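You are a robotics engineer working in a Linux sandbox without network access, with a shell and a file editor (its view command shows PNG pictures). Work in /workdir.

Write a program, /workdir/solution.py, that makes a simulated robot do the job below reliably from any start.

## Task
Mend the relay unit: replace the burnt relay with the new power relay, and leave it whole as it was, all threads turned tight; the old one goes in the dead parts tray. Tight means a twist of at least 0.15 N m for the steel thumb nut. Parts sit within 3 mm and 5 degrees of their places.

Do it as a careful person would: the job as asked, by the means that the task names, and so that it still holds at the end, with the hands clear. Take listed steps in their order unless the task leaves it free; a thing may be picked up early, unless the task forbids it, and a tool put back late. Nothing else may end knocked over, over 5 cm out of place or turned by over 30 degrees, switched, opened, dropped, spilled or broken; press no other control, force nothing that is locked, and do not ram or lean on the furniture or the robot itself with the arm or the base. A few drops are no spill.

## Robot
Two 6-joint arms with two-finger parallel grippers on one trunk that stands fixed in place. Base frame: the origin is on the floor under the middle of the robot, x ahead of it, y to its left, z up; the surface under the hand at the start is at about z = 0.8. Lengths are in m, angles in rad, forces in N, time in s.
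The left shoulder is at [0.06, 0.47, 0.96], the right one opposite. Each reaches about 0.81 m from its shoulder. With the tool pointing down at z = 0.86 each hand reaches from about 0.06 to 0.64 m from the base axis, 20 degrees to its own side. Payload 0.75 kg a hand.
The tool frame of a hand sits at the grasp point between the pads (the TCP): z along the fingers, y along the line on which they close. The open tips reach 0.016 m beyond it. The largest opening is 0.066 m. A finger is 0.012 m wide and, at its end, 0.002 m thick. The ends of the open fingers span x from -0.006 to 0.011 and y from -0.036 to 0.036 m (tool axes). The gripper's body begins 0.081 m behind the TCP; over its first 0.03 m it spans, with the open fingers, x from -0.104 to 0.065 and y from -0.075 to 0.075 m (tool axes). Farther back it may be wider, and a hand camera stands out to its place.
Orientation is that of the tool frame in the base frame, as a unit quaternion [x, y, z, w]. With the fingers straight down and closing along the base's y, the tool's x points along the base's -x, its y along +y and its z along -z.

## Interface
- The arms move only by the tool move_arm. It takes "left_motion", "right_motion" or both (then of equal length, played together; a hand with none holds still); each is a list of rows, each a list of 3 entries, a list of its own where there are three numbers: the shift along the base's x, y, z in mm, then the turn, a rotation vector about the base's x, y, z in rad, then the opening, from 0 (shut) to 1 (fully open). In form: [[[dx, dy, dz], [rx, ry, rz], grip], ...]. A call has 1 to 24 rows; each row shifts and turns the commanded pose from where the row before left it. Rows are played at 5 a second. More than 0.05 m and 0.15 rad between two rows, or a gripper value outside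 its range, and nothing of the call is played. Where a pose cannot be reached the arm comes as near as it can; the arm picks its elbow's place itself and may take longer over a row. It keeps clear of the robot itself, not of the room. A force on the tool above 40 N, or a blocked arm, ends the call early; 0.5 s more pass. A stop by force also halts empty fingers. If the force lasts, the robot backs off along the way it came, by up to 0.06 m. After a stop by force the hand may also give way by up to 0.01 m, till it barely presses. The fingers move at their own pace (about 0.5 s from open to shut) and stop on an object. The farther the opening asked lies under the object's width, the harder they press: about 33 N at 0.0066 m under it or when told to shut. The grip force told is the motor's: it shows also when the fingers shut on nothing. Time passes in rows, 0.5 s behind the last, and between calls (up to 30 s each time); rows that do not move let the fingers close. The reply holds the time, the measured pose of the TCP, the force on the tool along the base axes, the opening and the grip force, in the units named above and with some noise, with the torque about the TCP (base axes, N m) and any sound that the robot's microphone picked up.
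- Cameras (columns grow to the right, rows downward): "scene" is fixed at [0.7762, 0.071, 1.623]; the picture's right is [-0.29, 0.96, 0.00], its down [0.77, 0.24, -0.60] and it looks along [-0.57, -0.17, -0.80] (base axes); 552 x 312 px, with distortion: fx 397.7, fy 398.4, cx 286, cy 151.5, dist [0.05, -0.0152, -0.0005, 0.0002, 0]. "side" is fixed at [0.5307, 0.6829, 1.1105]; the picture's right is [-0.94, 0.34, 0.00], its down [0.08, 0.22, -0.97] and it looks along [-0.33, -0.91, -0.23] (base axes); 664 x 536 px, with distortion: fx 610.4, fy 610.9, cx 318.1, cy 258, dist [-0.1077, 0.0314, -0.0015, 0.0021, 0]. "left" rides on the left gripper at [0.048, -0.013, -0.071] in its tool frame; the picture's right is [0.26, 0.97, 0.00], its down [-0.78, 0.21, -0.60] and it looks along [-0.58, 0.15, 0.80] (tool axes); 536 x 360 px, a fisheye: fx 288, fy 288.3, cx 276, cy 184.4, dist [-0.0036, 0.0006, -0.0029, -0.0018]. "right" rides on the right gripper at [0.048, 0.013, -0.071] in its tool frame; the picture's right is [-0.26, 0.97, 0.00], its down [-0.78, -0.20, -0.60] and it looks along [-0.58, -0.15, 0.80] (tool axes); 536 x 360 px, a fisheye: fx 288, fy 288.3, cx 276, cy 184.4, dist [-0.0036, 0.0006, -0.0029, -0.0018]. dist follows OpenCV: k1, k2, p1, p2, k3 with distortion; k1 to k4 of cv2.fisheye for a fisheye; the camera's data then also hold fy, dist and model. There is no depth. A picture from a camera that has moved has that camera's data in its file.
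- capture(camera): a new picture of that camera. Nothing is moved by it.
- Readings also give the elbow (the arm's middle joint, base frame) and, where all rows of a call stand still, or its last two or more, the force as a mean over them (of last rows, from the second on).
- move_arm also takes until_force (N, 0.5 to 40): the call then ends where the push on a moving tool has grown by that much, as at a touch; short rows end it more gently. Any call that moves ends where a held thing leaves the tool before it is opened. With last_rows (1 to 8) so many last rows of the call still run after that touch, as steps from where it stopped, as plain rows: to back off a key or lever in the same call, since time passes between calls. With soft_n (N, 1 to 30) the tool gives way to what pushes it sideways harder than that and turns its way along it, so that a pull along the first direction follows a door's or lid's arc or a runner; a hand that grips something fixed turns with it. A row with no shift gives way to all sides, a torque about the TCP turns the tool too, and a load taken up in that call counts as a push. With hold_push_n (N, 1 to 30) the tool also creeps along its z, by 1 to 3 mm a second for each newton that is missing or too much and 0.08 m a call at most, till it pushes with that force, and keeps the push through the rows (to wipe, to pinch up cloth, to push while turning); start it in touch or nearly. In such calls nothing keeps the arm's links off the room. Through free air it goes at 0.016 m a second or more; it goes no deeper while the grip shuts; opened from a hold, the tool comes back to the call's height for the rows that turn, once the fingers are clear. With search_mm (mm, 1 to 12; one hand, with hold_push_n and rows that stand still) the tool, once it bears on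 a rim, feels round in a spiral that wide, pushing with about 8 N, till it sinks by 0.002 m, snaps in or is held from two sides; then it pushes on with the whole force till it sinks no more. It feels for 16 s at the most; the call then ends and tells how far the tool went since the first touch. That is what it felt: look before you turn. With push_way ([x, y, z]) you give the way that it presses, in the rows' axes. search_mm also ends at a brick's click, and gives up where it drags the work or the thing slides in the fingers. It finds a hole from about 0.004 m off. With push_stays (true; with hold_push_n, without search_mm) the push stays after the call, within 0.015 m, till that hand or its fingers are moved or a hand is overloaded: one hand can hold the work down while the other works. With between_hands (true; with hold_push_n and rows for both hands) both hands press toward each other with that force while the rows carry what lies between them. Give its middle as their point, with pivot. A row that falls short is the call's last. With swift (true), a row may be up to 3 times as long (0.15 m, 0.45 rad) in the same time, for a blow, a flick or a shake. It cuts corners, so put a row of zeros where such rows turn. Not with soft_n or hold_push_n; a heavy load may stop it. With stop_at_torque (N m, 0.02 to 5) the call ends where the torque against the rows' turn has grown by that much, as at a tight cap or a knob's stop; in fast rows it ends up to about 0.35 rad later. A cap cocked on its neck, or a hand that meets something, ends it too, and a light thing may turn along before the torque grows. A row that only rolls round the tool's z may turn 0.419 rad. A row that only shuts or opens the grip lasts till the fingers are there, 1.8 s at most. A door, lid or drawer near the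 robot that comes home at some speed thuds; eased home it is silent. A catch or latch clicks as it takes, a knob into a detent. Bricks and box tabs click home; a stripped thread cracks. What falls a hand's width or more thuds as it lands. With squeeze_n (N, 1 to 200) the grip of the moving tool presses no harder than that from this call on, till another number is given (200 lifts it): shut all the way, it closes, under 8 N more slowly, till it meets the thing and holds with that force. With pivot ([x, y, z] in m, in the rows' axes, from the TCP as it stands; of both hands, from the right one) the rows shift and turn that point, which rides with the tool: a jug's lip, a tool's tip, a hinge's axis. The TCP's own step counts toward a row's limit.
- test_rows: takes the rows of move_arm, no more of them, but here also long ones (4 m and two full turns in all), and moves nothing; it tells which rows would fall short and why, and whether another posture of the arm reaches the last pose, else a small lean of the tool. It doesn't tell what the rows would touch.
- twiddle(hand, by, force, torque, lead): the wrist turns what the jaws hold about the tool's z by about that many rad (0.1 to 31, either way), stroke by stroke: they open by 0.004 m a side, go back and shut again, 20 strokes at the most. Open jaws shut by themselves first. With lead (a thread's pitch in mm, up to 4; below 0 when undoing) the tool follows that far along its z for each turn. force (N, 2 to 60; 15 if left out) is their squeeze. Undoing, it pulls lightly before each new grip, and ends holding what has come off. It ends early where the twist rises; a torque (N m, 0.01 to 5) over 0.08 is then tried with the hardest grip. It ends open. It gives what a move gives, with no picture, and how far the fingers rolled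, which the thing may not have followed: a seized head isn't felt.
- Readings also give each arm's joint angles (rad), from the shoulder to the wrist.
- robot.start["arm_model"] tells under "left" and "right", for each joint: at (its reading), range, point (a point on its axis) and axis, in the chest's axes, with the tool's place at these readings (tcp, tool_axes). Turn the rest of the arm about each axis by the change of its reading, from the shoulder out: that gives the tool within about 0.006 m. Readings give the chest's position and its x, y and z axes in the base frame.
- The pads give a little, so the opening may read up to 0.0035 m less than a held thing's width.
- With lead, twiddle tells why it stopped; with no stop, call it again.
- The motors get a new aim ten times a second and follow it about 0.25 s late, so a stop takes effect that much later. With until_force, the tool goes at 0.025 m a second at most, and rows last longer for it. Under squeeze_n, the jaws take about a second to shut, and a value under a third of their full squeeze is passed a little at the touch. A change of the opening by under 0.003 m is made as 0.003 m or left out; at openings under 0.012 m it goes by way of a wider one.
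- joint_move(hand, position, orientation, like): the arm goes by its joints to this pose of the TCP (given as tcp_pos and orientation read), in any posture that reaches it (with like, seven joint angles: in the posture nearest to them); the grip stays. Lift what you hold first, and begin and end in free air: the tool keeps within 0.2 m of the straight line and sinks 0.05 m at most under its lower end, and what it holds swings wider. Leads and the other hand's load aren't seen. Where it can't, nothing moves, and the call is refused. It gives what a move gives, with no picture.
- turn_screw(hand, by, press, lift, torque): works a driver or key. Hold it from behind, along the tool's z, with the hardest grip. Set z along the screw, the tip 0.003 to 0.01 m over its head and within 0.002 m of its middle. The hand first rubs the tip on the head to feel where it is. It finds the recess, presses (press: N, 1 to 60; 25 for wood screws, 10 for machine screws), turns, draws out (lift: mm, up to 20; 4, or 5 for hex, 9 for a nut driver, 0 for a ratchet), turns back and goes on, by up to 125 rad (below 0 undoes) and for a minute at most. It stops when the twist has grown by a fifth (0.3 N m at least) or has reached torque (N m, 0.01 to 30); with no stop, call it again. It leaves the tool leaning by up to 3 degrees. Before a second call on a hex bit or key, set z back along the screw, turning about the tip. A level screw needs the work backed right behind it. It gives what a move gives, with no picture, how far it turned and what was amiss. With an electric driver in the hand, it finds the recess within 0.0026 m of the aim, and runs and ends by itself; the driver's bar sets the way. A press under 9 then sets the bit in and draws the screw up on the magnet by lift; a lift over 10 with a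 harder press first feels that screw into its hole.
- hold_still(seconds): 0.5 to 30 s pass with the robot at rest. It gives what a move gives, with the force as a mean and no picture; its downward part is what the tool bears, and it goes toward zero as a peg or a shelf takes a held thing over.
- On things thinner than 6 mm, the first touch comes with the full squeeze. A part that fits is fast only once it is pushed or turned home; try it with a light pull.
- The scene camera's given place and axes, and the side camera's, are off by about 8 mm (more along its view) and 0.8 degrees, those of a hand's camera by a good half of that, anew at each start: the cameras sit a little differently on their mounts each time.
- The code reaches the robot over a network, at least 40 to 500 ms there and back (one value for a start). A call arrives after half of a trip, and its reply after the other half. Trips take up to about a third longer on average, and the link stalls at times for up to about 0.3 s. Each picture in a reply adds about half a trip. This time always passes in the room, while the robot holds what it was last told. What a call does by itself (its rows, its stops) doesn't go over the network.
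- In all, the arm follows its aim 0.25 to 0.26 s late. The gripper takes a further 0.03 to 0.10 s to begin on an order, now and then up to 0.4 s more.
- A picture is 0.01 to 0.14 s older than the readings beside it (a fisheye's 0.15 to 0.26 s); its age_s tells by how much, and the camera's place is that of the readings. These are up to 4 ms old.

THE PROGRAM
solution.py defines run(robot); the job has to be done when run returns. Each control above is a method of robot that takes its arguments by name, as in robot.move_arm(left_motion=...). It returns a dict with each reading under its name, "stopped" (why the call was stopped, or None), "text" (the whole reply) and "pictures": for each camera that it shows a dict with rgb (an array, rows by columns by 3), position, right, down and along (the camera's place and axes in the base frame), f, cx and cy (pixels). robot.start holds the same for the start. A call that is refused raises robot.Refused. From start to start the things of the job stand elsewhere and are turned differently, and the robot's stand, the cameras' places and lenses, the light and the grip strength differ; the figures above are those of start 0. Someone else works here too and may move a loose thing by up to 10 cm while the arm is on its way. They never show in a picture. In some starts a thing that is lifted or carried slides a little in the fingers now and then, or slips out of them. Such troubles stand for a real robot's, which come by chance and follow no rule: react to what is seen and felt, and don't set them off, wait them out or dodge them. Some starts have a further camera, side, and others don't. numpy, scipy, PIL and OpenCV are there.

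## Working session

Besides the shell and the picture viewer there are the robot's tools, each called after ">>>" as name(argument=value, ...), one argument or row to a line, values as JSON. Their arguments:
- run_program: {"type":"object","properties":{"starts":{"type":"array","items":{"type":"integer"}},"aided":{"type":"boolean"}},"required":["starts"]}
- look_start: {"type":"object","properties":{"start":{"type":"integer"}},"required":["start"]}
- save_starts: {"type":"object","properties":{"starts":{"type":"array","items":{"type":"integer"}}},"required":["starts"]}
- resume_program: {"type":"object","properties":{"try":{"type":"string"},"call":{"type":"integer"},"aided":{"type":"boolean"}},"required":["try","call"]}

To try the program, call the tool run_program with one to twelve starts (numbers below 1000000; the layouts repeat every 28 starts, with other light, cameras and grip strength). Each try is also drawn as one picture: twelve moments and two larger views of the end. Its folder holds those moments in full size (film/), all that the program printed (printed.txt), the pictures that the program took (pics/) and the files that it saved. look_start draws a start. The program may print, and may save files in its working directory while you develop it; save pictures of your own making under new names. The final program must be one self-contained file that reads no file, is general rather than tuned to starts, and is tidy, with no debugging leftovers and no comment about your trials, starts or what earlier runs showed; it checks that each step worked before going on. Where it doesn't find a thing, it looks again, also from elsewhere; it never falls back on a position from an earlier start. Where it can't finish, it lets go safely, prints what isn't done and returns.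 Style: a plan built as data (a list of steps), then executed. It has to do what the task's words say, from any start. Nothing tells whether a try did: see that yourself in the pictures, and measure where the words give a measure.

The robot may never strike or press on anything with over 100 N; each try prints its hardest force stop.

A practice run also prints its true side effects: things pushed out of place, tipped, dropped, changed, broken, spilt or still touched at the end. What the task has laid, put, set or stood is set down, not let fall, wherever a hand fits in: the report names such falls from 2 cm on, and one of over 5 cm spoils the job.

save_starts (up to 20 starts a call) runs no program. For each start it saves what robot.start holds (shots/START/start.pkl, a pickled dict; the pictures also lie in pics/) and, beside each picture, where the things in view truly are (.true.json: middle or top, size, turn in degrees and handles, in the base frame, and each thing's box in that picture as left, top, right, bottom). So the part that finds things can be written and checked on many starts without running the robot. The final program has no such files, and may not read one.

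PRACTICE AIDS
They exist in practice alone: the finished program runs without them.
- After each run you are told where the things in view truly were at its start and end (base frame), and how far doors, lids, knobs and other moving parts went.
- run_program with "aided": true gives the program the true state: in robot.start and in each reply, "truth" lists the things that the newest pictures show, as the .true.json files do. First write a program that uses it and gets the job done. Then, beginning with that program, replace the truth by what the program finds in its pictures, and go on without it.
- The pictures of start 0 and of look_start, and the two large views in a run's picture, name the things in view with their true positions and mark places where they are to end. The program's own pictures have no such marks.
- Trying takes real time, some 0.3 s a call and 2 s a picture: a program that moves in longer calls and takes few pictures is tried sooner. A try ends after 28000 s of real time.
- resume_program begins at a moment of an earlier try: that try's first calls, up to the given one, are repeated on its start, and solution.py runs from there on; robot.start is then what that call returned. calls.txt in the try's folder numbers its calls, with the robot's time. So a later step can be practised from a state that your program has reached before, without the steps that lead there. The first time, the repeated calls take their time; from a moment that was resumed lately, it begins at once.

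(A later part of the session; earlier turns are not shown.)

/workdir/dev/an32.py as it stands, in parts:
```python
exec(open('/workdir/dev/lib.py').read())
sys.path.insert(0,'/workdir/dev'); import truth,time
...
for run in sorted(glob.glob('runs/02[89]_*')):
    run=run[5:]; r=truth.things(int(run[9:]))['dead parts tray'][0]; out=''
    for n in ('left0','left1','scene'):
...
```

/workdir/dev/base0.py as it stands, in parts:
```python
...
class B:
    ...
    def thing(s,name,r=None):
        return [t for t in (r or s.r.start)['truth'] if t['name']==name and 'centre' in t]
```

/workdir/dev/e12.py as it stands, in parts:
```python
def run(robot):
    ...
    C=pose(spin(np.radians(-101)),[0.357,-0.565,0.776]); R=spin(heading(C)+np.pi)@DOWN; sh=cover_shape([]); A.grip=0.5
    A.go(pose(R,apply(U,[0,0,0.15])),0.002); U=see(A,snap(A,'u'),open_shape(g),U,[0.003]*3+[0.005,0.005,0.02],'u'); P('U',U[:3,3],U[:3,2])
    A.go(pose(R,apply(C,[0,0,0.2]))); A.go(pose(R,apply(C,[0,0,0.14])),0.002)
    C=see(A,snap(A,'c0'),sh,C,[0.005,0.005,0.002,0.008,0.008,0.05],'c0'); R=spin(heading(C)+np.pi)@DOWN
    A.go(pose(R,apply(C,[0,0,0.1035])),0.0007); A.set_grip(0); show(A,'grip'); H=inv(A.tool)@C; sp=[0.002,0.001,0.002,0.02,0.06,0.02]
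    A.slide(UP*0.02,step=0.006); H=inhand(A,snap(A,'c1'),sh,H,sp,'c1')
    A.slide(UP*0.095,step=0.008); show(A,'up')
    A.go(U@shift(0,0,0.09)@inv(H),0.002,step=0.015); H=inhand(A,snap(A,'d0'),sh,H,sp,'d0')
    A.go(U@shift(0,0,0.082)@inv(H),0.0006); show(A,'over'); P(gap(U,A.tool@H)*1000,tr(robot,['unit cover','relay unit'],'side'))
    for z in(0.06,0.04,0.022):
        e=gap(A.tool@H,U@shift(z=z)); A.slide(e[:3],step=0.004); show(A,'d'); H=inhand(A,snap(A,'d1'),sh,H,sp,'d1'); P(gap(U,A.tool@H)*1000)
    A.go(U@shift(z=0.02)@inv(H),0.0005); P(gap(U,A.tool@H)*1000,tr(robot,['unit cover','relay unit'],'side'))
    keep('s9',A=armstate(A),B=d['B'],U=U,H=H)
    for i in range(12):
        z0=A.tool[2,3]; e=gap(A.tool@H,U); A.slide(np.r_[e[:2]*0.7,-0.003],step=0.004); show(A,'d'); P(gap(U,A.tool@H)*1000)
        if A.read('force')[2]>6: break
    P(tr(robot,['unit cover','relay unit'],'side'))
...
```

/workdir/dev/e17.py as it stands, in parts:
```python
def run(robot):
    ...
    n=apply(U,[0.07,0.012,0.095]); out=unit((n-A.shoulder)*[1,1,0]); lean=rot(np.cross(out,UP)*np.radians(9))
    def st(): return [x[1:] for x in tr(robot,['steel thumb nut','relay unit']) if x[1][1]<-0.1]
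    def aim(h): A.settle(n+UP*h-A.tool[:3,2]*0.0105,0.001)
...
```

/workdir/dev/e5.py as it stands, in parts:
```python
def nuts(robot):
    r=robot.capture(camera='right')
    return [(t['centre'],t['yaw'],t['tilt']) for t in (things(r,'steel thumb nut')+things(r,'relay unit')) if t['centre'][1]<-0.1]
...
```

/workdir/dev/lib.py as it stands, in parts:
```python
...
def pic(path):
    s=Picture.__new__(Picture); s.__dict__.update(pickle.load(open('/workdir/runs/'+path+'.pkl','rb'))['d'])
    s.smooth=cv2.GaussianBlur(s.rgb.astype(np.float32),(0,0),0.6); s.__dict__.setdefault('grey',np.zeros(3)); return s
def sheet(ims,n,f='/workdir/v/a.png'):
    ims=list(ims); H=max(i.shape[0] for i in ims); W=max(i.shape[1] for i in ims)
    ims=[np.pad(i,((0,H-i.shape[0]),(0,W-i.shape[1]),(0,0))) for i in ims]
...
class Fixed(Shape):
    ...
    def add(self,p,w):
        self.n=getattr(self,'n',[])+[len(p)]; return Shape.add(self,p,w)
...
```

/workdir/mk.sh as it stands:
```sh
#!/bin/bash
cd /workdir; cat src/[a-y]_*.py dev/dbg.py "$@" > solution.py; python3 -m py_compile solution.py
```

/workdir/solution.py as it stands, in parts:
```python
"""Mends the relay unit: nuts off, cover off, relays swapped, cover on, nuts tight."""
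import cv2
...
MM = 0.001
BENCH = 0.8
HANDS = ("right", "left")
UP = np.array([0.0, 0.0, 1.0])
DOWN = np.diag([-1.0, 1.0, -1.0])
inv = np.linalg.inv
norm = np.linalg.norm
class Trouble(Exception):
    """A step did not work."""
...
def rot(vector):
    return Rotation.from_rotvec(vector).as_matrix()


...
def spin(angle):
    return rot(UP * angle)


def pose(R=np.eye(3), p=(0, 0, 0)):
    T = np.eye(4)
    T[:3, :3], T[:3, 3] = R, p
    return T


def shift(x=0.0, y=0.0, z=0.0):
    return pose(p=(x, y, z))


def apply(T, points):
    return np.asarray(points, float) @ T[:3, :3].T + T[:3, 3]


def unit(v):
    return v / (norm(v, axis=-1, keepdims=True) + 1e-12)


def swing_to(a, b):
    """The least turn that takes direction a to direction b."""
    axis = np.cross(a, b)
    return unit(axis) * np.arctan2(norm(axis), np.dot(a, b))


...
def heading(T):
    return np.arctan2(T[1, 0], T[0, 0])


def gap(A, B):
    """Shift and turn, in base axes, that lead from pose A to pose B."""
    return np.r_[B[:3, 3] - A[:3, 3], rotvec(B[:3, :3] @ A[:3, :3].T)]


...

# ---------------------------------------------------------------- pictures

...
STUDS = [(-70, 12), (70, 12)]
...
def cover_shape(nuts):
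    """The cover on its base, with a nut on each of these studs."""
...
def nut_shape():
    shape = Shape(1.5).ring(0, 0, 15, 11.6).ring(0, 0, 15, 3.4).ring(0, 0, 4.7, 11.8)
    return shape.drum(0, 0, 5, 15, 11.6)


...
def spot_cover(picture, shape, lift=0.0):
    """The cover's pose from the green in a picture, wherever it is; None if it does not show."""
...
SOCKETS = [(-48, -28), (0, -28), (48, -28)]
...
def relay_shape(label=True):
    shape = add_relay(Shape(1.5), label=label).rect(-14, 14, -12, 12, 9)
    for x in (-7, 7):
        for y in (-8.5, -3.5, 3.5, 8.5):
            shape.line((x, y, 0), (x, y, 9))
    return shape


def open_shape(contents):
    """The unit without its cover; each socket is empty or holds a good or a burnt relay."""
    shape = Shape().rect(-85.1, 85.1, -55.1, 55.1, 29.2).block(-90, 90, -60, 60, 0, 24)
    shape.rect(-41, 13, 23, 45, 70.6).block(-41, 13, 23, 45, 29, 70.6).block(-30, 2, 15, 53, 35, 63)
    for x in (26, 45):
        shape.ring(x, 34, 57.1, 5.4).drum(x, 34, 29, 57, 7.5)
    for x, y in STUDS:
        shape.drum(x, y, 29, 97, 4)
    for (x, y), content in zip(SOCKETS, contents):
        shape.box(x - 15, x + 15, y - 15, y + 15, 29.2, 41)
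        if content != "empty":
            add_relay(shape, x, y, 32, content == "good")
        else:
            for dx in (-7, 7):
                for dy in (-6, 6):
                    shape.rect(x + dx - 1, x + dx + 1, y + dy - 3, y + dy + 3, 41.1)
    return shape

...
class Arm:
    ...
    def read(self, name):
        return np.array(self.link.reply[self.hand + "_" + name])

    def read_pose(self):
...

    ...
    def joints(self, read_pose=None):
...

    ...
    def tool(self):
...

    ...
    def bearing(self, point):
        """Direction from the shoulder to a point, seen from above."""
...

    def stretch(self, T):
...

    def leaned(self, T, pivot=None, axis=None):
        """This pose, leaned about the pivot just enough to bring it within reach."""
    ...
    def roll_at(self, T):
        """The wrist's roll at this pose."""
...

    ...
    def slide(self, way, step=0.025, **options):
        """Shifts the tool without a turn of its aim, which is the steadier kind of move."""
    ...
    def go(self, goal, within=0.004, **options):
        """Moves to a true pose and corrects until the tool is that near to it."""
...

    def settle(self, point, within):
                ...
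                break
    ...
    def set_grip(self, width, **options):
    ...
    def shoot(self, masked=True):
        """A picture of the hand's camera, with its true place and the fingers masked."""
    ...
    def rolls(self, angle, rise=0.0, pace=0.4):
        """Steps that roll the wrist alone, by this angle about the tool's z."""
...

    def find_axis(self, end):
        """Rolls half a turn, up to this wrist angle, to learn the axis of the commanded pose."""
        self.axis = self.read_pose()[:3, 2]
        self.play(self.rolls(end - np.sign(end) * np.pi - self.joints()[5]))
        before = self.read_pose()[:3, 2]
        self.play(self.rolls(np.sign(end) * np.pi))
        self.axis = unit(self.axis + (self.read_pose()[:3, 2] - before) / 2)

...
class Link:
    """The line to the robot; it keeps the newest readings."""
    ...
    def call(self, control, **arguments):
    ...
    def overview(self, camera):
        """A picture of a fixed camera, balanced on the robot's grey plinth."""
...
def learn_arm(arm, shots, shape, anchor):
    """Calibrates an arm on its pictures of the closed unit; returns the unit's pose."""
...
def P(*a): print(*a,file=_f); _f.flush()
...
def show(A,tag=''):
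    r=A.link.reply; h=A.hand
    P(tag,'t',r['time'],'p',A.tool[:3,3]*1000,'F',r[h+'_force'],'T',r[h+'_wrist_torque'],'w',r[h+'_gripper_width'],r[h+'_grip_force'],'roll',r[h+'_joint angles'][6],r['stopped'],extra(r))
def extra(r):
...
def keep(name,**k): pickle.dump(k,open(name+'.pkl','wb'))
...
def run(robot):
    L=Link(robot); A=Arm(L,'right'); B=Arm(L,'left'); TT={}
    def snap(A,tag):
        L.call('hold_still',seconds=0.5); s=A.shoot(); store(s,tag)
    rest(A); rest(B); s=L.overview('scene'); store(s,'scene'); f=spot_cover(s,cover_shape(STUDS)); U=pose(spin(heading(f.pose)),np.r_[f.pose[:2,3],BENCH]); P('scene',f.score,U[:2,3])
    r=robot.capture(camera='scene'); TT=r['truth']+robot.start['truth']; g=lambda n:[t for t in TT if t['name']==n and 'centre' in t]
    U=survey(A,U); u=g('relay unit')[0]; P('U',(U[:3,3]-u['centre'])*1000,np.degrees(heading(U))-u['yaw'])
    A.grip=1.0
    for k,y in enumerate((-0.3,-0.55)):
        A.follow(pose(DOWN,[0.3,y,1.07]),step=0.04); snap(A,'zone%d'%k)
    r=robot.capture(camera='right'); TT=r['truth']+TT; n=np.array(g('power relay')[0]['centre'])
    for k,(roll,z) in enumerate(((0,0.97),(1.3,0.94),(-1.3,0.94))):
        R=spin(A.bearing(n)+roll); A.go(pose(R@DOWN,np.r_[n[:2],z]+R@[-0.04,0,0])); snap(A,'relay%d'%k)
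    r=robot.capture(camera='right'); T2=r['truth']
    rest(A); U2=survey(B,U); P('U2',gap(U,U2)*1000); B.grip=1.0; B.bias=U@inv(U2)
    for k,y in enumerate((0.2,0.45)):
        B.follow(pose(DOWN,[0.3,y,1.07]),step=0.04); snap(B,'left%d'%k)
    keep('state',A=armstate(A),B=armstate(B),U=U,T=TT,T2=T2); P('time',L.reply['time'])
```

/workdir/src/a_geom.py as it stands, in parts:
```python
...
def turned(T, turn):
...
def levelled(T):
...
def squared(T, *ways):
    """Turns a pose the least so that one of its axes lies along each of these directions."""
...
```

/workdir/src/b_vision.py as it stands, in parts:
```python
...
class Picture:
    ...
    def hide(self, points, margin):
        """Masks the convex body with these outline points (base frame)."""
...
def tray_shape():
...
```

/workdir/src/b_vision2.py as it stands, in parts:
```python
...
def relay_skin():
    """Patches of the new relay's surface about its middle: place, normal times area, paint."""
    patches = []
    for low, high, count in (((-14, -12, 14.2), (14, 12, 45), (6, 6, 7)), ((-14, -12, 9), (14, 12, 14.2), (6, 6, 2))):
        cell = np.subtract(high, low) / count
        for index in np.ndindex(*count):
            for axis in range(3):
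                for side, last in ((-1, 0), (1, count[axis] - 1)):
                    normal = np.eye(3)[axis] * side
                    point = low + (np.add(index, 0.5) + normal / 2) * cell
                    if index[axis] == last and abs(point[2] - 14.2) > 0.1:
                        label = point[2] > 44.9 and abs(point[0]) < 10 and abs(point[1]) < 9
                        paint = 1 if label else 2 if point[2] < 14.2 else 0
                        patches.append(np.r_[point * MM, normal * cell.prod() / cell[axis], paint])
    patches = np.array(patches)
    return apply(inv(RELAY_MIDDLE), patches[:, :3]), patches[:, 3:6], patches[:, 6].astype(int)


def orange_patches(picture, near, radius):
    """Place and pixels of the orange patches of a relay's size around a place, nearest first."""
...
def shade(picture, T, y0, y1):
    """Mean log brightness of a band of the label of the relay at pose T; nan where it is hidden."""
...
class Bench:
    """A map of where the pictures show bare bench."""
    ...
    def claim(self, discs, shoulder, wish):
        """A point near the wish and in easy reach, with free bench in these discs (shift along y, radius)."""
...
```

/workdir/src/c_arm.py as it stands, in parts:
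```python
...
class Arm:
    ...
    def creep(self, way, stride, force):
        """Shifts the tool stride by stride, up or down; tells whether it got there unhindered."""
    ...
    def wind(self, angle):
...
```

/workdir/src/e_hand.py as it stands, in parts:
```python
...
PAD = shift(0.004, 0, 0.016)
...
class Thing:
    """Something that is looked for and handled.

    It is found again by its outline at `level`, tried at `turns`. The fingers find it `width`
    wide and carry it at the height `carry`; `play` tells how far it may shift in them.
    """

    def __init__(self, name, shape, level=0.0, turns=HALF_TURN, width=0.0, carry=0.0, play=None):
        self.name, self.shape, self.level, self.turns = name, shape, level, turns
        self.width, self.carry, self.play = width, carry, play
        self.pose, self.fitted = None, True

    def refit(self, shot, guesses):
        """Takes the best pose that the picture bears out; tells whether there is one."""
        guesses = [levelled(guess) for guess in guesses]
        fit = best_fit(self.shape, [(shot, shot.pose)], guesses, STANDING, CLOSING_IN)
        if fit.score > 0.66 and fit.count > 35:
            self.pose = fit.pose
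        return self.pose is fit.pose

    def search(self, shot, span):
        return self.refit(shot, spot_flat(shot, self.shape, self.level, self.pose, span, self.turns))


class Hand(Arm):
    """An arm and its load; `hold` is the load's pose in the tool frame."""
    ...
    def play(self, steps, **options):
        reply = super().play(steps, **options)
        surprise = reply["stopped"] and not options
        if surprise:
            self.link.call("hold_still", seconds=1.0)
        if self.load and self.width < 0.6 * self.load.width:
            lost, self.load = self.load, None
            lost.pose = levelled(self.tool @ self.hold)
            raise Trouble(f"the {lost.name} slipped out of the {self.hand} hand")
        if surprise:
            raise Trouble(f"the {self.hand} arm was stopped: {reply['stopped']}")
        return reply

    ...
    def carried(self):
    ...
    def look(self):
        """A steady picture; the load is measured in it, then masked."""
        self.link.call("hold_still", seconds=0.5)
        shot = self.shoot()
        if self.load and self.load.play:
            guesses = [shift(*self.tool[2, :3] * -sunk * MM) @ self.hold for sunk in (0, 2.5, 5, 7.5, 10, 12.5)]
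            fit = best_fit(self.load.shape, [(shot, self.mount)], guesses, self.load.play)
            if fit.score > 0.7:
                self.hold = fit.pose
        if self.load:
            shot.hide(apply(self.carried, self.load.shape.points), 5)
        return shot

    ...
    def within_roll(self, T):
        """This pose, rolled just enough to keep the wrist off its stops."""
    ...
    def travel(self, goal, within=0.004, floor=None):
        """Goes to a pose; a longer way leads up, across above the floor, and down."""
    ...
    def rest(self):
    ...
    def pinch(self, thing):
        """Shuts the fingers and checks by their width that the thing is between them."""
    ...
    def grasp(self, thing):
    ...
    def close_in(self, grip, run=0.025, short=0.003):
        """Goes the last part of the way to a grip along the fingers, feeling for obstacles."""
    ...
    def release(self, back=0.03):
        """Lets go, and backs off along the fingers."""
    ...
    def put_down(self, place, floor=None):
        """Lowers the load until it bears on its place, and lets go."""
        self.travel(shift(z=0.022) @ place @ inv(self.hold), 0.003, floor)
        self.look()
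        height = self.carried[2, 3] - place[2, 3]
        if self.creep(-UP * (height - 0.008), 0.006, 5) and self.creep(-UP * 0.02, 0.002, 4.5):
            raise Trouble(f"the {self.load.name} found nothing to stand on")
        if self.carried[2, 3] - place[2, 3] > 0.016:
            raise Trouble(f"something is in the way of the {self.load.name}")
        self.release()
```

```bash
cd /workdir; python3 - <<'E'
def sub(f,a,b,n=1):
    s=open(f).read(); assert s.count(a)>=1,(f,a); open(f,'w').write(s.replace(a,b))
f='src/e_hand.py'
sub(f,'`play` tells','`slop` tells'); sub(f,'carry=0.0, play=None','carry=0.0, slop=None'); sub(f,'self.play = width, carry, play','self.slop = width, carry, slop'); sub(f,'self.load.play','self.load.slop')
sub(f,'self.travel(shift(z=0.022) @ place @ inv(self.hold), 0.003, floor)','self.travel(self.leaned(shift(z=0.022) @ place @ inv(self.hold)), 0.003, floor)')
E
cat > src/f_job.py <<'E'


# ---------------------------------------------------------------- the job

SURVEY = [(0.06, 0.19, 0, 0), (0.05, 0.16, 1.2, 0), (0.05, 0.17, -1.2, 0),
          (0.09, 0.2, 0.3, 0.3), (0.02, 0.18, -0.5, -0.25), (0.03, 0.16, 0, 0)]
FEEL_ROUND = np.array([(0, 0), (0.9, 0), (-0.9, 0), (0, 0.9), (0, -0.9),
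                       (1.3, 1.3), (-1.3, -1.3), (1.3, -1.3), (-1.3, 1.3)]) * MM
ALONG = spin(np.pi) @ DOWN
LEAD = MM / (2 * np.pi)
WOUND = 2.75
TIGHT = 0.165


def gripper_hull(opening):
    """Points on the underside of the gripper's body and the outside of its fingers (tool frame)."""
    body = np.mgrid[-104:65:13j, -75:75:11j, -81:-81:1j].reshape(3, -1).T
    camera = np.mgrid[30:68:3j, -8:34:3j, -58:-58:1j].reshape(3, -1).T
    fingers = [(x * (1 - z / 30), side * (opening / MM / 2 + 11 - 0.52 * z), z)
               for x in (-9, 0, 9) for side in (-1, 1) for z in (-25, -38, -52, -66)]
    return np.vstack([body, camera, fingers]) * MM


class Job:
    """The steps of the job. Each may be called again after a mishap and goes on from there."""

    def __init__(self, robot):
        self.link = Link(robot)
        self.right, self.left = self.hands = [Hand(self.link, hand) for hand in HANDS]
        self.bench = Bench()
        self.unit = Thing("relay unit", cover_shape(STUDS), 0.085)
        self.tray = Thing("dead parts tray", tray_shape(), 0.024)
        self.cover = Thing("cover", cover_shape([]), 0.085, width=0.0125, carry=0.99,
                           slop=[0.002, 0.001, 0.002, 0.02, 0.06, 0.02])
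        self.nuts = [Thing("thumb nut", nut_shape(), 0.015, [0], 0.022, 0.946,
                           [0.003, 0.001, 0.002, 0.01, 0.04, 0.001]) for _ in STUDS]
        self.relay = Thing("new relay", relay_shape(), width=0.0227, carry=0.97,
                           slop=[0.003, 0.001, 0.003, 0.02, 0.06, 0.02])
        self.burnt = Thing("burnt relay", relay_shape(label=False), width=0.0227, carry=0.97)
        self.relay.fitted = False
        self.socket, self.spare = None, None
        self.chance = np.random.default_rng(0)

    # ---- seeing

    def mark(self, thing, fitted):
        """Notes that a part has left or joined the unit, which changes the unit's looks."""
        thing.fitted = fitted
        if self.cover.fitted:
            self.unit.shape = cover_shape([stud for stud, nut in zip(STUDS, self.nuts) if nut.fitted])
            self.unit.level = 0.085
        else:
            odd = "burnt" if self.burnt.fitted else "good" if self.relay.fitted else "empty"
            self.unit.shape = open_shape([odd if i == self.socket else "good" for i in range(3)])
            self.unit.level = 0.029

    def use(self, hand):
        """Gets the other hand out of the way."""
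        (self.left if hand is self.right else self.right).rest()
        return hand

    def search(self, hand, thing, span=0.13):
        for roll, height in ((0, 1.03), (1.2, 1.0), (-1.2, 1.0), (0, 1.1)):
            hand.travel(hand.view(thing.pose[:3, 3], 0.1, height, roll), 0.02)
            if thing.search(hand.look(), span):
                return
        raise Trouble(f"the {thing.name} is not to be seen")

    def approach(self, hand, thing, goal, rises=(0.065, 0.03)):
        """Brings the hand over goal(), which hangs on the thing's pose, by sight. Returns the last picture."""
        for _ in range(4):
            for rise in rises:
                aim = goal()
                hand.travel(hand.leaned(shift(z=rise) @ aim), 0.003)
                shot = hand.look()
                if not thing.refit(shot, [thing.pose]):
                    self.search(hand, thing)
                    break
                if norm(gap(aim, goal())[:2]) > 0.012:
                    break
            else:
                return shot
        raise Trouble(f"the {thing.name} does not stay in sight")

    def pick(self, hand, thing, grip):
        """Takes a standing thing; the grip is the tool's pose in the thing's frame."""
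        hand.set_grip(thing.width + 0.02)
        self.approach(hand, thing, lambda: thing.pose @ grip)
        hand.close_in(thing.pose @ grip)
        hand.grasp(thing)
        hand.creep(UP * 0.02, 0.007, 14)
        hand.look()

    def line_up(self, hand, place):
        """Brings the load to place() by sight of both the load and the unit."""
        hand.go(place() @ inv(hand.hold), 0.0007)
        for _ in range(4):
            if not self.unit.refit(hand.look(), [self.unit.pose]):
                raise Trouble("the unit is not where it was")
            way = gap(hand.carried, place())[:3]
            if norm(way[:2]) < 0.0005:
                break
            hand.settle(hand.tool[:3, 3] + way, 0.0004)

    def seat(self, hand, place, clear, leeway, force):
        """Lowers the load from a clear height into its place; where it catches, feels round for it."""
        for offset in FEEL_ROUND:
            hand.settle(hand.tool[:3, 3] + apply(place, [*offset, clear]) - hand.carried[:3, 3], 0.0004)
            hand.creep(-UP * (clear + 0.004), 0.0025, force)
            height = hand.carried[2, 3] - place[2, 3]
            if height < leeway:
                return
            hand.creep(UP * max(clear - height, 0.002), 0.004, 12)
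            hand.look()
        raise Trouble(f"the {hand.load.name} does not go into its place")

    def stands_proud(self, hand, thing, place):
        """How far a part is seen above place(), its seat on the unit."""
        top = thing.shape.points[:, 2].max()
        shot = self.approach(hand, self.unit, lambda: hand.view(place()[:3, 3], 0.005, place()[2, 3] + top), (0.045,))
        guesses = [place() @ shift(z=z * MM) for z in (0, 3, 6, 9)]
        fit = best_fit(thing.shape, [(shot, shot.pose)], guesses, [0.0004, 0.0004, 0.004, 0.005, 0.005, 0.01], (4, 3, 2, 2))
        if fit.score < 0.5:
            raise Trouble(f"the {thing.name} does not show in its place")
        return fit.pose[2, 3] - place()[2, 3]

    # ---- getting to know the bench

    def overviews(self):
        """Pictures of the whole bench: from the fixed cameras, then from the hands held high."""
        for hand in self.hands:
            hand.rest()
        for camera in ("scene", "side"):
            if camera in self.link.robot.start["pictures"]:
                yield self.link.overview(camera)
        for hand in self.hands:
            for side in (0.2, 0.45):
                hand.travel(pose(DOWN, [0.28, side * np.sign(hand.shoulder[1]), 1.1]), 0.02)
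                yield hand.look()
            hand.rest()

    def spot_unit(self):
        for picture in self.overviews():
            fit = spot_cover(picture, self.unit.shape)
            if fit and fit.score > 0.65:
                return pose(spin(heading(fit.pose)), [*fit.pose[:2, 3], BENCH])
        raise Trouble("the relay unit is not to be seen")

    def survey(self, hand, anchor):
        """Looks at the unit from several sides and calibrates the hand on it."""
        hand.grip, shots, top = 0.6, [], apply(anchor, [0, 0, 0.085])
        for back, height, roll, lean in SURVEY:
            R = spin(hand.bearing(top) + roll)
            view = pose(R @ rot([0, lean, 0]) @ DOWN, anchor[:3, 3] + R @ [-back, 0, height])
            view = hand.leaned(view, top, spare=0.008)
            view[2, 3] = max(view[2, 3], 0.958)
            hand.go(hand.leaned(view, spare=0.008), 0.03, 0.04)
            self.link.call("hold_still", seconds=0.5)
            shots.append(hand.shoot(masked=False))
        return learn_arm(hand, shots, self.unit.shape, anchor)

    def calibrate(self):
        """Both hands learn their true places from the unit, which the fixed camera watches meanwhile."""
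        before = self.spot_unit()
        by_right = self.survey(self.use(self.right), before)
        by_left = self.survey(self.use(self.left), by_right)
        if norm(gap(before, self.spot_unit()) * [1, 1, 0, 0, 0, 0.1]) > 0.007:
            raise Trouble("the unit has been moved")
        self.left.bias, self.unit.pose = by_right @ inv(by_left), by_right

    def map_bench(self):
        """Finds the tray and free places for the parts, and gives each nut to the nearer hand."""
        self.bench, centre = Bench(), self.unit.pose[:3, 3]
        for hand in self.hands:
            hand.grip = 1.0
            for side in (0.7, 0.5, 0.27):
                hand.travel(pose(DOWN, [0.3, side * np.sign(hand.shoulder[1]), 1.07]), 0.02)
                self.bench.add(hand.look())
            hand.rest()
        self.tray.pose = shift(0.03, 0.22) @ self.unit.pose
        self.search(self.left, self.tray, 0.22)
        self.find_relay()
        for point, radius in ((centre, 0.17), (self.tray.pose[:3, 3], 0.11), (self.relay.pose[:3, 3], 0.09)):
            self.bench.take(point, radius)
        discs = [(0.14, 0.06), (0.045, 0.085), (-0.045, 0.085)]
        self.spare = self.bench.claim(discs, self.right.shoulder, np.array([centre[0], -0.58]))
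        for nut, stud in zip(self.nuts, STUDS):
            nut.stud = np.array(stud) * MM
            point = apply(self.unit.pose, [*nut.stud, 0])
            nut.hand = min(self.hands, key=lambda hand: norm(point - hand.shoulder))
            spot = self.bench.claim([(0, 0.045)], nut.hand.shoulder, point)
            nut.spot = pose(spin(nut.hand.bearing(spot)), spot)

    # ---- the new relay

    def relay_leads(self):
        """Places where the new relay may be: where it was, then orange patches anywhere."""
        near = np.r_[self.unit.pose[:2, 3] + [0.05, -0.2], BENCH + 0.02]
        if self.relay.pose is not None:
            near[:2] = apply(self.relay.pose, RELAY_MIDDLE[:3, 3])[:2]
            yield near
        for picture in self.overviews():
            self.hide_unit(picture)
            for place, _ in orange_patches(picture, near, 0.6)[:3]:
                if self.right.stretch(pose(DOWN, place)) < 0.72:
                    yield place

    def hide_unit(self, picture):
        if not self.cover.fitted:
            picture.hide(apply(self.unit.pose, np.mgrid[-0.08:0.08:5j, -0.05:0:2j, 0.03:0.08:2j].reshape(3, -1).T), 4)

    def find_relay(self):
        """Finds the new relay's pose, however it lies, from three sides."""
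        hand = self.right
        for near in self.relay_leads():
            self.use(hand).grip, views = 1.0, []
            for roll, height in ((0, 0.97), (1.3, 0.945), (-1.3, 0.945)):
                hand.travel(hand.view(near, 0.04, height, roll), 0.02)
                shot = hand.look()
                self.hide_unit(shot)
                patches = orange_patches(shot, near, 0.025 if views else 0.15)
                if not patches:
                    break
                near = patches[0][0]
                views.append((shot, patches[0][1]))
            else:
                T, merit = match_relay(views, near)
                if merit > 0.7:
                    self.relay.pose = self.read_label([shot for shot, _ in views], T) if T[2, 2] > 0.95 else T
                    return
        raise Trouble("the new relay is not to be seen")

    def read_label(self, shots, T):
        """The upright relay's pose, turned so that the label's bold line is on its +y side."""
        guesses = [levelled(T) @ pose(spin(turn)) for turn in (0, np.pi / 2)]
        views = [(shot, shot.pose) for shot in shots]
        T = best_fit(self.relay.shape, views, guesses, [0.004] * 3 + [0.02, 0.02, 0.1]).pose
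        bold = np.nansum([shade(shot, T, -6.5, -2.5) - shade(shot, T, 2.5, 6.5) for shot in shots])
        return T if bold > 0 else T @ pose(spin(np.pi))

    def clearance(self, T, opening):
        """The least room between the gripper at this pose and the unit or what lies on the bench."""
        points = apply(inv(self.unit.pose) @ T, gripper_hull(opening))
        rooms = [(np.abs(points - middle) - half).max(1)
                 for middle, half in (([0, 0, 0], [0.09, 0.06, 0.085]), ([0, 0.01, 0], [0.083, 0.016, 0.105]))]
        return min(np.min(rooms), points[:, 2].min() - 0.02)

    def side_grip(self, opening):
        """The best grip across the lying relay: near to upright, in reach and clear of the unit."""
        hand, M = self.right, self.relay.pose @ RELAY_MIDDLE
        across, choices = min(M[:3, :2].T, key=lambda axis: abs(axis[2])), []
        for y in (across, -across):
            level = unit(y * [1, 1, 0])
            for slant in np.arange(-0.3, 0.31, 0.15):
                for pitch in np.arange(-0.6, 0.61, 0.2):
                    side = slant - np.arcsin(y[2])
                    R = np.c_[np.cross(UP, level), level, -UP] @ rot([side, 0, 0]) @ rot([0, pitch, 0])
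                    T = pose(R, M[:3, 3] - MM * UP) @ inv(PAD)
                    room = min(self.clearance(T @ shift(z=z), opening) for z in (0, -0.025))
                    cost = (300 * max(0.012 - room, 0) + 100 * max(hand.stretch(T) - 0.585, 0) + 2 * abs(slant)
                            + 0.6 * abs(side) + 0.5 * abs(pitch) + 0.3 * abs(R[:, 2] @ M[:3, 2])
                            + 5 * max(abs(R[:, 2] @ M[:3, 2]) - 0.6, 0) + self.chance.uniform(0, 0.1))
                    choices.append((cost, T))
        choices = sorted(choices, key=lambda choice: choice[0])[:20]
        return min(choices, key=lambda choice: choice[0] + 0.05 * hand.roll_at(choice[1]) ** 2)[1]

    def take_lying_relay(self, grip, short, *square):
        """Closes on the relay's sides, which the pads set square and centre."""
        hand = self.right
        hand.grip = 0.64
        hand.close_in(hand.within_roll(grip), 0.04, short)
        hand.grasp(self.relay)
        middle = hand.hold @ RELAY_MIDDLE
        middle[1, 3] = 0
        hand.hold = squared(middle, *[way @ hand.tool[:3, :3] for way in square], np.eye(3)[1]) @ inv(RELAY_MIDDLE)
        hand.creep(UP * 0.03, 0.01, 14)

    def lay_relay_out(self):
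        """Lays the relay flat on free bench, its pins to the right."""
        hand = self.right
        if not hand.load:
            self.take_lying_relay(self.side_grip(0.042), 0.008)
        closing, axis = hand.tool[:3, 1], hand.carried[:3, 2]
        upper = np.cross(closing, axis) * np.sign(-np.cross(closing, axis) @ hand.tool[:3, 2])
        frame = np.c_[np.cross(axis, upper), axis, upper]
        thickness = 0.028 if hand.width < 0.025 else 0.024
        place = pose(frame.T @ hand.carried[:3, :3], self.spare + [0, -0.01, thickness / 2])
        hand.put_down(place @ inv(RELAY_MIDDLE))

    def tip_relay_up(self):
        """Takes the flat relay at a slant, turns it a quarter and stands it on its pins."""
        hand, M = self.right, self.relay.pose @ RELAY_MIDDLE
        pins = unit(M[:3, 2] * [-1, -1, 0])
        R = np.c_[pins, np.cross(pins, UP), -UP] @ rot([0, 0.61, 0])
        self.take_lying_relay(pose(R, M[:3, 3] + pins * 0.004 - UP * 0.003) @ inv(PAD), 0.004, UP)
        lying = hand.carried
        standing = turned(lying, swing_to(lying[:3, 2], UP))
        hand.put_down(pose(standing[:3, :3], self.spare + [0, 0.14, 0]), floor=0.885)

    def stand_relay(self):
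        """Brings the new relay onto its pins, so that it can be taken from above."""
        hand = self.use(self.right)
        for _ in range(5):
            if not hand.load:
                self.find_relay()
            M = self.relay.pose @ RELAY_MIDDLE
            if not hand.load and M[2, 2] > 0.95:
                return
            if not hand.load and M[1, 2] > 0.93 and norm(M[:2, 3] - self.spare[:2]) < 0.04:
                self.tip_relay_up()
            else:
                self.lay_relay_out()
        raise Trouble("the new relay does not stay upright")

    # ---- the nuts

    def stud(self, nut, height):
        """The pose of a nut whose foot is this high on its stud."""
        point = apply(self.unit.pose, [*nut.stud, height])
        return pose(spin(nut.hand.bearing(point)), point)

    def nut_grip(self, nut):
        """The tool's pose in the nut's frame: leaned as far as the way to the stud asks for."""
        top = self.stud(nut, 0.106)
        return inv(top) @ nut.hand.leaned(top @ pose(DOWN, UP * 0.02), apply(top, UP * 0.0095))

    def aim_at_nut(self, nut, rise):
        """Where the tool has to be, as it points now, for a nut that is this far undone."""
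        return self.stud(nut, 0.0945 + rise)[:3, 3] - nut.hand.tool[:3, 2] * 0.0105

    def ring_nut(self, nut, rise, end):
        """Puts the open fingers round a nut, with the wrist wound up to this angle."""
        hand = nut.hand
        hand.grip = 0.56
        self.approach(hand, self.unit, lambda: self.stud(nut, 0.085) @ self.nut_grip(nut), (0.045, 0.028))
        grip = self.stud(nut, 0.085) @ self.nut_grip(nut)
        hand.go(shift(z=0.024) @ grip, 0.002)
        hand.find_axis(end)
        hand.go(turned(hand.tool, swing_to(hand.tool[:3, 2], grip[:3, 2])), 0.002)
        hand.settle(self.aim_at_nut(nut, 0.022), 0.001)
        if not hand.creep(self.aim_at_nut(nut, rise) - hand.tool[:3, 3], 0.007, 7):
            raise Trouble("something is in the way of the fingers at the nut")

    def stroke(self, nut, rise, angle, pace=0.4, **options):
        """Takes the nut, turns it and lets go; tells whether a rising twist ended the turn."""
        hand = nut.hand
        hand.settle(self.aim_at_nut(nut, rise), 0.001)
        hand.pinch(nut)
        reply = hand.play(hand.rolls(angle, -angle * LEAD, pace), **options)
        hand.set_grip(0.037)
        return bool(reply["stopped"])

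    def unscrew(self, nut):
        """Undoes a nut, stroke by stroke, until a light pull lifts it off its stud."""
        hand = nut.hand
        self.ring_nut(nut, 0, WOUND)
        for count in range(16):
            rise = min(count * 2 * WOUND * LEAD, 0.006)
            hand.wind(WOUND)
            self.stroke(nut, rise, -2 * WOUND)
            if count >= 6:
                hand.wind(0)
                hand.settle(self.aim_at_nut(nut, rise), 0.0007)
                nut.pose = self.stud(nut, 0.091)
                hand.grasp(nut)
                if hand.creep(UP * 0.013, 0.002, 8):
                    return self.mark(nut, False)
                hand.load = None
                hand.set_grip(0.037)
        raise Trouble("the nut does not come off")

    def take_nut_off(self, index):
        nut = self.nuts[index]
        hand = self.use(nut.hand)
        if nut.fitted:
            self.unscrew(nut)
        elif not hand.load:
            nut.pose[2, 3] = BENCH
            self.pick(hand, nut, self.nut_grip(nut))
        hand.put_down(nut.spot)

    def put_nut_on(self, index):
        nut = self.nuts[index]
        hand = self.use(nut.hand)
        if not hand.load:
            nut.pose = pose(spin(hand.bearing(nut.pose[:3, 3])), [*nut.pose[:2, 3], BENCH])
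            self.pick(hand, nut, self.nut_grip(nut))
        self.approach(hand, self.unit, lambda: self.stud(nut, 0.098) @ inv(hand.hold), (0.028,))
        self.line_up(hand, lambda: self.stud(nut, 0.102))
        self.seat(hand, self.stud(nut, 0.091), 0.01, 0.0035, 5)
        hand.release(0.02)
        self.mark(nut, True)

    def holds_twist(self, nut):
        """Whether slow, short strokes twice meet the twist of a tight nut."""
        hand, met = nut.hand, 0
        for count in range(6):
            hand.wind(-0.4)
            hand.wind(-0.3)
            met += self.stroke(nut, 0, 0.5, 0.05, stop_at_torque=TIGHT)
            if met == 2 or met == 0 and count == 2:
                break
        return met == 2

    def tighten_nut(self, index):
        nut = self.nuts[index]
        hand, rise = self.use(nut.hand), 0.006
        self.ring_nut(nut, rise, -WOUND)
        for _ in range(16):
            hand.wind(-WOUND)
            stopped = self.stroke(nut, rise, 2 * WOUND, stop_at_torque=0.13)
            rise = max(rise - (hand.joints()[5] + WOUND) * LEAD, 0)
            if stopped and self.holds_twist(nut):
                break
            if stopped:
                self.ring_nut(nut, rise, -WOUND)
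        else:
            raise Trouble("the nut does not get tight")
        for _ in range(2):
            hand.wind(-0.3)
            self.stroke(nut, 0, 0.45, 0.05)
        hand.slide(UP * 0.03)
        if self.stands_proud(hand, nut, lambda: self.stud(nut, 0.085)) > 0.002:
            raise Trouble("the nut is not down on the cover")

    # ---- the cover

    def cover_grip(self):
        """The tool's pose in the cover's frame: on the handle, leaned to reach high over the unit."""
        high = self.unit.pose @ shift(z=0.092)
        T = high @ pose(ALONG, UP * 0.1035)
        return inv(high) @ self.right.leaned(T, apply(T, [0.009, 0, 0.016]), T[:3, 1])

    def park_cover(self):
        self.right.put_down(pose(spin(-np.pi / 2), self.spare - UP * 0.024))

    def take_cover_off(self):
        hand = self.use(self.right)
        if self.cover.fitted:
            hand.grip = 0.5
            self.approach(hand, self.unit, lambda: self.unit.pose @ self.cover_grip())
            hand.close_in(self.unit.pose @ self.cover_grip())
            self.cover.pose = self.unit.pose
            hand.grasp(self.cover)
            if not hand.creep(UP * 0.087, 0.008, 14):
                hand.creep(-UP * 0.09, 0.005, 5)
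                hand.release()
                raise Trouble("the cover sticks")
            self.mark(self.cover, False)
        elif not hand.load:
            self.cover.pose[2, 3] = BENCH - 0.024
            self.pick(hand, self.cover, self.cover_grip())
        self.park_cover()

    def put_cover_on(self):
        """The held cover hides the unit, so the unit is measured first."""
        hand = self.use(self.right)
        if hand.load:
            self.park_cover()
        hand.grip = 0.7
        self.approach(hand, self.unit, lambda: self.unit.pose @ self.cover_grip(), (0.065, 0.045))
        self.cover.pose[2, 3] = BENCH - 0.024
        self.pick(hand, self.cover, self.cover_grip())
        hand.travel(self.unit.pose @ shift(z=0.088) @ inv(hand.hold), 0.002)
        hand.look()
        hand.go(self.unit.pose @ shift(z=0.083) @ inv(hand.hold), 0.0007)
        for height in (0.06, 0.04, 0.021):
            if not hand.creep(apply(self.unit.pose, UP * height) - hand.carried[:3, 3], 0.007, 6):
                raise Trouble("the cover catches on something")
            hand.look()
        hand.go(self.unit.pose @ shift(z=0.02) @ inv(hand.hold), 0.0006)
        self.seat(hand, self.unit.pose, 0.018, 0.0035, 6)
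        hand.release()
        self.mark(self.cover, True)

    # ---- the swap

    def socket_pose(self, index=None):
        """The pose of a relay that sits in this socket, or else in the burnt one's."""
        x, y = SOCKETS[self.socket if index is None else index]
        return self.unit.pose @ shift(x * MM, y * MM, 0.032)

    def find_burnt(self):
        """The burnt relay is the one whose top is dark."""
        hand = self.use(self.right)
        hand.grip = 1.0
        for x, y in ((0.03, -0.028), (0.04, -0.045), (0.015, -0.015)):
            shot = self.approach(hand, self.unit, lambda: self.unit.pose @ pose(ALONG, [x, y, 0]), (0.165,))
            shades = [shade(shot, self.socket_pose(index), -7, 7) for index in range(3)]
            if not np.isnan(shades).any() and np.diff(np.sort(shades))[0] > 0.5:
                self.socket = int(np.argmin(shades))
                return self.mark(self.burnt, True)
        raise Trouble("no relay looks burnt")

    def pull_burnt(self):
        """Rocks the relay out under a light pull; a straight pull would lift the unit."""
        hand, grip = self.use(self.right), pose(ALONG, UP * 0.043)
        if not hand.load:
            hand.grip = 0.62
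            self.approach(hand, self.unit, lambda: self.socket_pose() @ grip)
            self.burnt.pose = self.socket_pose()
            hand.close_in(hand.leaned(self.burnt.pose @ grip))
            hand.grasp(self.burnt)
        foot, still = UP * -0.035, np.zeros(6)
        for angle in np.repeat([0.05, 0.08, 0.1, 0.1, 0.1, 0.12, 0.12, 0.12], 2) * ([1, -1] * 8):
            for _ in range(4):
                if hand.read("force")[2] > -9:
                    hand.play([np.r_[UP * 0.0016, 0, 0, 0], still])
            if hand.carried[2, 3] > self.burnt.pose[2, 3] + 0.011:
                hand.creep(UP * 0.03, 0.01, 14)
                return self.mark(self.burnt, False)
            turn = self.unit.pose[:3, 0] * angle
            rock = np.r_[foot - rot(turn) @ foot, turn] / 2
            hand.play([rock, rock, still, still, -rock, -rock, still])
        hand.release()
        raise Trouble("the burnt relay does not come out")

    def hand_over(self):
        """The hands meet in a V; the left takes the relay by the faces that the right leaves free."""
        give = spin(1.4) @ rot([0, -0.96, 0]) @ -UP
        take = give * [1, -1, 1]
        across = unit(np.cross(give, take))
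        self.left.grip = 0.9
        self.right.travel(pose(np.c_[across, np.cross(give, across), give], [0.27, -0.014, 1.07]), 0.003)
        self.burnt.pose = self.right.carried
        tip = apply(self.burnt.pose, UP * 0.025) + take * 0.004
        grip = pose(np.c_[np.cross(take, across), -across, take], tip) @ inv(PAD)
        self.left.travel(grip @ shift(z=-0.07), 0.003)
        self.left.go(grip, 0.002, 0.012)
        self.left.grasp(self.burnt)
        self.right.release(0.06)

    def bin_burnt(self):
        hand = self.left
        if not hand.load:
            if not self.right.load:
                raise Trouble("the burnt relay is lost")
            hand.rest()
            self.hand_over()
        self.use(hand)
        self.approach(hand, self.tray, lambda: hand.view(self.tray.pose[:3, 3], 0.05, BENCH), (0.18,))
        centre = self.tray.pose[:3, 3]
        middle = squared(hand.view(centre, 0, BENCH) @ hand.hold @ RELAY_MIDDLE, UP)
        hand.put_down(pose(middle[:3, :3], centre + UP * 0.017) @ inv(RELAY_MIDDLE))

    def plug_relay(self):
        hand = self.use(self.right)
        if not self.relay.fitted:
            if not hand.load:
                self.stand_relay()
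                grip = hand.within_roll(self.relay.pose @ pose(ALONG, UP * 0.047))
                self.pick(hand, self.relay, inv(self.relay.pose) @ grip)
            self.approach(hand, self.unit, lambda: self.socket_pose() @ inv(hand.hold), (0.074, 0.04))
            self.line_up(hand, lambda: self.socket_pose() @ shift(z=0.013))
            self.seat(hand, self.socket_pose(), 0.012, 0.002, 26)
            hand.slide(UP * 0.008)
            hand.release(0.04)
            self.mark(self.relay, True)
        if self.stands_proud(hand, self.relay, self.socket_pose) > 0.002:
            raise Trouble("the new relay is not home")

    # ---- the end

    def stand_clear(self):
        for hand in self.hands:
            hand.rest()

    def let_go(self):
        """Sets down whatever is held, on free bench, and takes the hands away."""
        for hand in self.hands:
            try:
                if hand.load:
                    spot = self.spare if hand.load is self.cover else self.bench.claim(
                        [(0, 0.04)], hand.shoulder, hand.tool[:3, 3])
                    lowest = apply(hand.carried, hand.load.shape.points)[:, 2].min()
                    hand.put_down(pose(hand.carried[:3, :3], spot + UP * (hand.carried[2, 3] - lowest)))
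                hand.rest()
            except (Trouble, self.link.robot.Refused) as trouble:
                print(f"The {hand.hand} hand could not clear away: {trouble}")


PLAN = [
    ("find the unit and calibrate the hands", Job.calibrate),
    ("map the bench", Job.map_bench),
    ("stand the new relay up", Job.stand_relay),
    ("take off the left nut", Job.take_nut_off, 0),
    ("take off the right nut", Job.take_nut_off, 1),
    ("take off the cover", Job.take_cover_off),
    ("find the burnt relay", Job.find_burnt),
    ("pull out the burnt relay", Job.pull_burnt),
    ("lay the burnt relay in the tray", Job.bin_burnt),
    ("plug in the new relay", Job.plug_relay),
    ("put the cover on", Job.put_cover_on),
    ("put the right nut on", Job.put_nut_on, 1),
    ("tighten the right nut", Job.tighten_nut, 1),
    ("put the left nut on", Job.put_nut_on, 0),
    ("tighten the left nut", Job.tighten_nut, 0),
    ("take the hands away", Job.stand_clear),
]
TRIES = 4


def attempt(job, title, step, *arguments):
    for _ in range(TRIES):
        try:
            step(job, *arguments)
            return True
        except (Trouble, job.link.robot.Refused) as trouble:
            print(f"Could not {title}: {trouble}.")
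    return False


def run(robot):
    job = Job(robot)
    for index, entry in enumerate(PLAN):
        if not attempt(job, *entry):
            job.let_go()
            print("Not done:", "; ".join(entry[0] for entry in PLAN[index:]))
            return
    print("The relay unit is mended.")
E
cat > dev/wrap.py <<'E'

# ---- development wrapper
import traceback,time as _time
class Proxy:
    def __init__(s,robot,n=0): s.r=robot; s.start=robot.start; s.Refused=robot.Refused; s.n=n; s.truth={}; s.t=robot.start.get('time',0)
    def __getattr__(s,name):
        def f(**k):
            try: r=getattr(s.r,name)(**k)
            except s.Refused as e: P('   REFUSED',name,e); s.n+=1; raise
            s.n+=1; s.t=r.get('time',s.t)
            if name=='capture':
                s.seen=[t for t in r.get('truth',[]) if 'centre' in t]
            else:
                x=extra(r)
                if x or r['stopped']: P('   !! #%d t%.0f'%(s.n,s.t),[y[:170] for y in x if not y.startswith('truth')])
            return r
        return f
G={'k':0,'job':None}
def tru(name,near=None):
    T=[t for t in getattr(G['job'].link.robot,'seen',[]) if name in t['name']]
    if near is not None: T=sorted(T,key=lambda t:norm(np.array(t['centre'][:2])-near[:2]))[:1]
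    return ' '.join('T[%s y%s t%s]'%(' '.join('%.0f'%(c*1000) for c in t['centre']),t['yaw'],t['tilt']) for t in T)
NAMES={'relay unit':'relay unit','dead parts tray':'tray','cover':'unit cover','thumb nut':'nut','new relay':'power relay','burnt relay':'burnt'}
def mm(v): return '['+' '.join('%.1f'%x for x in np.ravel(v)*1000)+']'
def patch(cls,name,after=None,before=None):
    old=getattr(cls,name)
    def new(self,*a,**k):
        c=before(self,*a,**k) if before else None
        r=old(self,*a,**k)
        if after: after(self,r,c,*a,**k)
        return r
    setattr(cls,name,new)
def now(): r=G['job'].link.robot; return '#%d t%.0f'%(r.n,r.t)
def _shot(s,r,c,*a,**k):
    G['k']+=1; r.k=G['k']; G['shot']=r
def _keep(r):
    d=dict(r.__dict__); d.pop('smooth'); d['hidden']=np.packbits(d['hidden']); keep('p%03d'%r.k,d=d)
patch(Arm,'shoot',_shot)
def _look(s,r,c):
    r.mount=s.mount; r.hold=s.hold if s.load else None; _keep(r)
    if s.load: P('   look p%03d'%r.k,s.load.name,'dhold',mm(gap(c,s.hold)),'hold',mm(s.hold[:3,3]),'fit %.2f/%d'%G.get('fit',(0,0)),tru(NAMES[s.load.name],s.tool[:3,3]))
patch(Hand,'look',_look,lambda s:s.hold)
_bf=best_fit
def best_fit(*a,**k):
    f=_bf(*a,**k); G['fit']=(f.score,f.count); G['last']=f; return f
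def _refit(s,r,c,shot,guesses):
    P('   see p%03d'%shot.k,s.name,'OK' if r else 'FAIL','%.2f/%d'%G['fit'],'d',mm(gap(c,G['last'].pose)),'at',mm(s.pose[:3,3]),'%.1f'%np.degrees(heading(s.pose)),tru(NAMES[s.name],s.pose[:3,3]))
    shot.fit=G['last'].pose; shot.guess=c; shot.shape=(s.shape.points,s.shape.ways,s.shape.solids); _keep(shot)
patch(Thing,'refit',_refit,lambda s,*a:s.pose)
def _creep(s,r,c,way,stride,force): P('   creep',s.hand[0],mm(way),r,'went',mm(s.tool[:3,3]-c),'F',s.read('force'),now())
patch(Arm,'creep',_creep,lambda s,*a:s.tool[:3,3])
def _go(s,r,c,goal,within=0.004,step=0):
    e=gap(s.tool,goal)
    if norm(e[:3])>within*1.6+0.0004 or norm(e[3:])>(0.02 if within<0.004 else 0.07): P('   go off',s.hand[0],within,mm(e),now())
patch(Arm,'go',_go)
patch(Arm,'find_axis',lambda s,r,c,end:P('   axis changed by',mm(s.axis-c),'sag',mm(s.axis-s.read_pose()[:3,2]),'tool z',mm(s.tool[:3,2])),lambda s,e:s.axis.copy())
patch(Hand,'grasp',lambda s,r,c,t:P('  grasp',s.hand,t.name,'w',s.width,'f',s.read('grip_force'),'hold',mm(s.hold[:3,3]),'moved',mm(s.tool[:3,3]-c),now()),lambda s,t:s.tool[:3,3])
patch(Hand,'release',lambda s,r,c,*a:P('  release',s.hand,c.name,mm(c.pose[:3,3]),'z',mm(c.pose[:3,2]),now()),lambda s,*a:s.load)
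patch(Job,'stroke',lambda s,r,c,nut,rise,angle,*a,**k:P('   stroke %.1f %.2f'%(rise*1000,angle),r,'turned %.2f'%(nut.hand.joints()[5]-c),'err',mm(nut.hand.tool[:3,3]-s.aim_at_nut(nut,rise)),now()),lambda s,nut,*a,**k:nut.hand.joints()[5])
patch(Job,'stands_proud',lambda s,r,c,h,t,p:P('  proud',t.name,'%.1f'%(r*1000),'%.2f/%d'%G['fit'],tru(NAMES[t.name],p()[:3,3])))
patch(Job,'find_relay',lambda s,r,c:P('  relay p%03d'%G['k'],mm(apply(s.relay.pose,[0,0,0.0225])),'axis',s.relay.pose[:3,2],'head %.0f'%np.degrees(heading(s.relay.pose)),'merit %.2f'%G['merit'],tru('power relay',s.relay.pose[:3,3]),now()))
patch(Job,'side_grip',lambda s,r,c,o:P('  side grip z',r[:3,2],'y',r[:3,1],'room %.0f'%(1000*s.clearance(r,o)),'roll %.1f'%s.right.roll_at(r)))
patch(Job,'survey',lambda s,r,c,h,a:P('  cal',h.hand,np.degrees(h.offsets),mm(r[:3,3]),'%.1f'%np.degrees(heading(r)),tru('relay unit'),now()))
patch(Job,'map_bench',lambda s,r,c:P('  spare',mm(s.spare),[(n.hand.hand,mm(n.spot[:2,3])) for n in s.nuts]))
patch(Job,'find_burnt',lambda s,r,c:P('  socket',s.socket,tru('burnt')))
patch(Job,'line_up',lambda s,r,c,h,p:P('  lined',mm(gap(h.carried,p())),now()))
patch(Job,'seat',lambda s,r,c,h,p,*a:P('  seated',mm(gap(p,h.carried)),now()))
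_mr=match_relay
def match_relay(*a):
    r=_mr(*a); G['merit']=r[1]; return r
def print(*a):
    import builtins; builtins.print(*a); P('PRINT',now(),*a)
def dump(job,name):
    r,job.link.robot,rep,job.link.reply=job.link.robot,None,job.link.reply,None
    def st(o): return {k:v for k,v in o.__dict__.items() if k not in('link',)}
    things=[job.unit,job.tray,job.cover,*job.nuts,job.relay,job.burnt]
    d=dict(n=r.n,k=G['k'],hands=[{**st(h),'load':things.index(h.load) if h.load else None} for h in job.hands],
           things=[{k:(v.hand if k=='hand' else v) for k,v in st(t).items() if k in('pose','fitted','stud','hand','spot')} for t in things],
           bench=st(job.bench),rest={k:v for k,v in st(job).items() if isinstance(v,(np.ndarray,int,float,type(None)))},start={k:r.start[k] for k in r.start if k!='pictures'},cams={c:{k:v for k,v in p.items() if k!='rgb'} for c,p in r.start['pictures'].items()})
    job.link.robot,job.link.reply=r,rep; keep(name,**d)
def load(robot,path):
    d=pickle.load(open(path,'rb')); p=Proxy(robot,d['n']); G['k']=d['k']; reply=robot.start; p.start={**d['start'],'pictures':d['cams']}
    job=Job(p); job.link.reply=reply; things=[job.unit,job.tray,job.cover,*job.nuts,job.relay,job.burnt]
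    for h,s in zip(job.hands,d['hands']): h.__dict__.update({**s,'load':None if s['load'] is None else things[s['load']]})
    for t,s in zip(things,d['things']):
        t.__dict__.update(s)
        if 'hand' in s: t.hand=job.hands[HANDS.index(s['hand'])]
    job.bench.__dict__.update(d['bench']); job.__dict__.update(d['rest']); job.mark(job.cover,job.cover.fitted); return job
RESUME=None; STOP=99
def run(robot):
    first=RESUME[1] if RESUME else 0
    job=G['job']=load(robot,'/workdir/runs/%s/c%02d.pkl'%RESUME) if RESUME else Job(Proxy(robot))
    try:
        for index,entry in enumerate(PLAN[:STOP]):
            if index<first: continue
            dump(job,'c%02d'%index); P('STEP',index,entry[0],now())
            if not attempt(job,*entry):
                job.let_go(); print('Not done:',entry[0]); return
        dump(job,'c%02d'%min(STOP,len(PLAN))); print('Done',now())
    except Exception: P(traceback.format_exc()); raise
E
python3 - <<'E'
s=open('/workdir/dev/lib.py').read()
s=s.replace("s.__dict__.setdefault('grey',np.zeros(3)); return s","""s.__dict__.setdefault('grey',np.zeros(3))
    if s.hidden.ndim==1: s.hidden=np.unpackbits(s.hidden)[:s.rgb[...,0].size].reshape(s.rgb.shape[:2])>0
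    return s""")
open('/workdir/dev/lib.py','w').write(s)
E
./mk.sh dev/wrap.py; python3 -m pyflakes solution.py 2>/dev/null | head; cat runs/022_start15/calls.txt | head -5; df -h /workdir | tail -1; du -sh runs
```

```text
1 3.8 s move_arm
2 6.8 s move_arm
3 8.0 s hold_still
4 8.1 s capture
5 11.4 s move_arm
/dev/vda        252G  2.7G   79G   4% /
1.1G	runs
```

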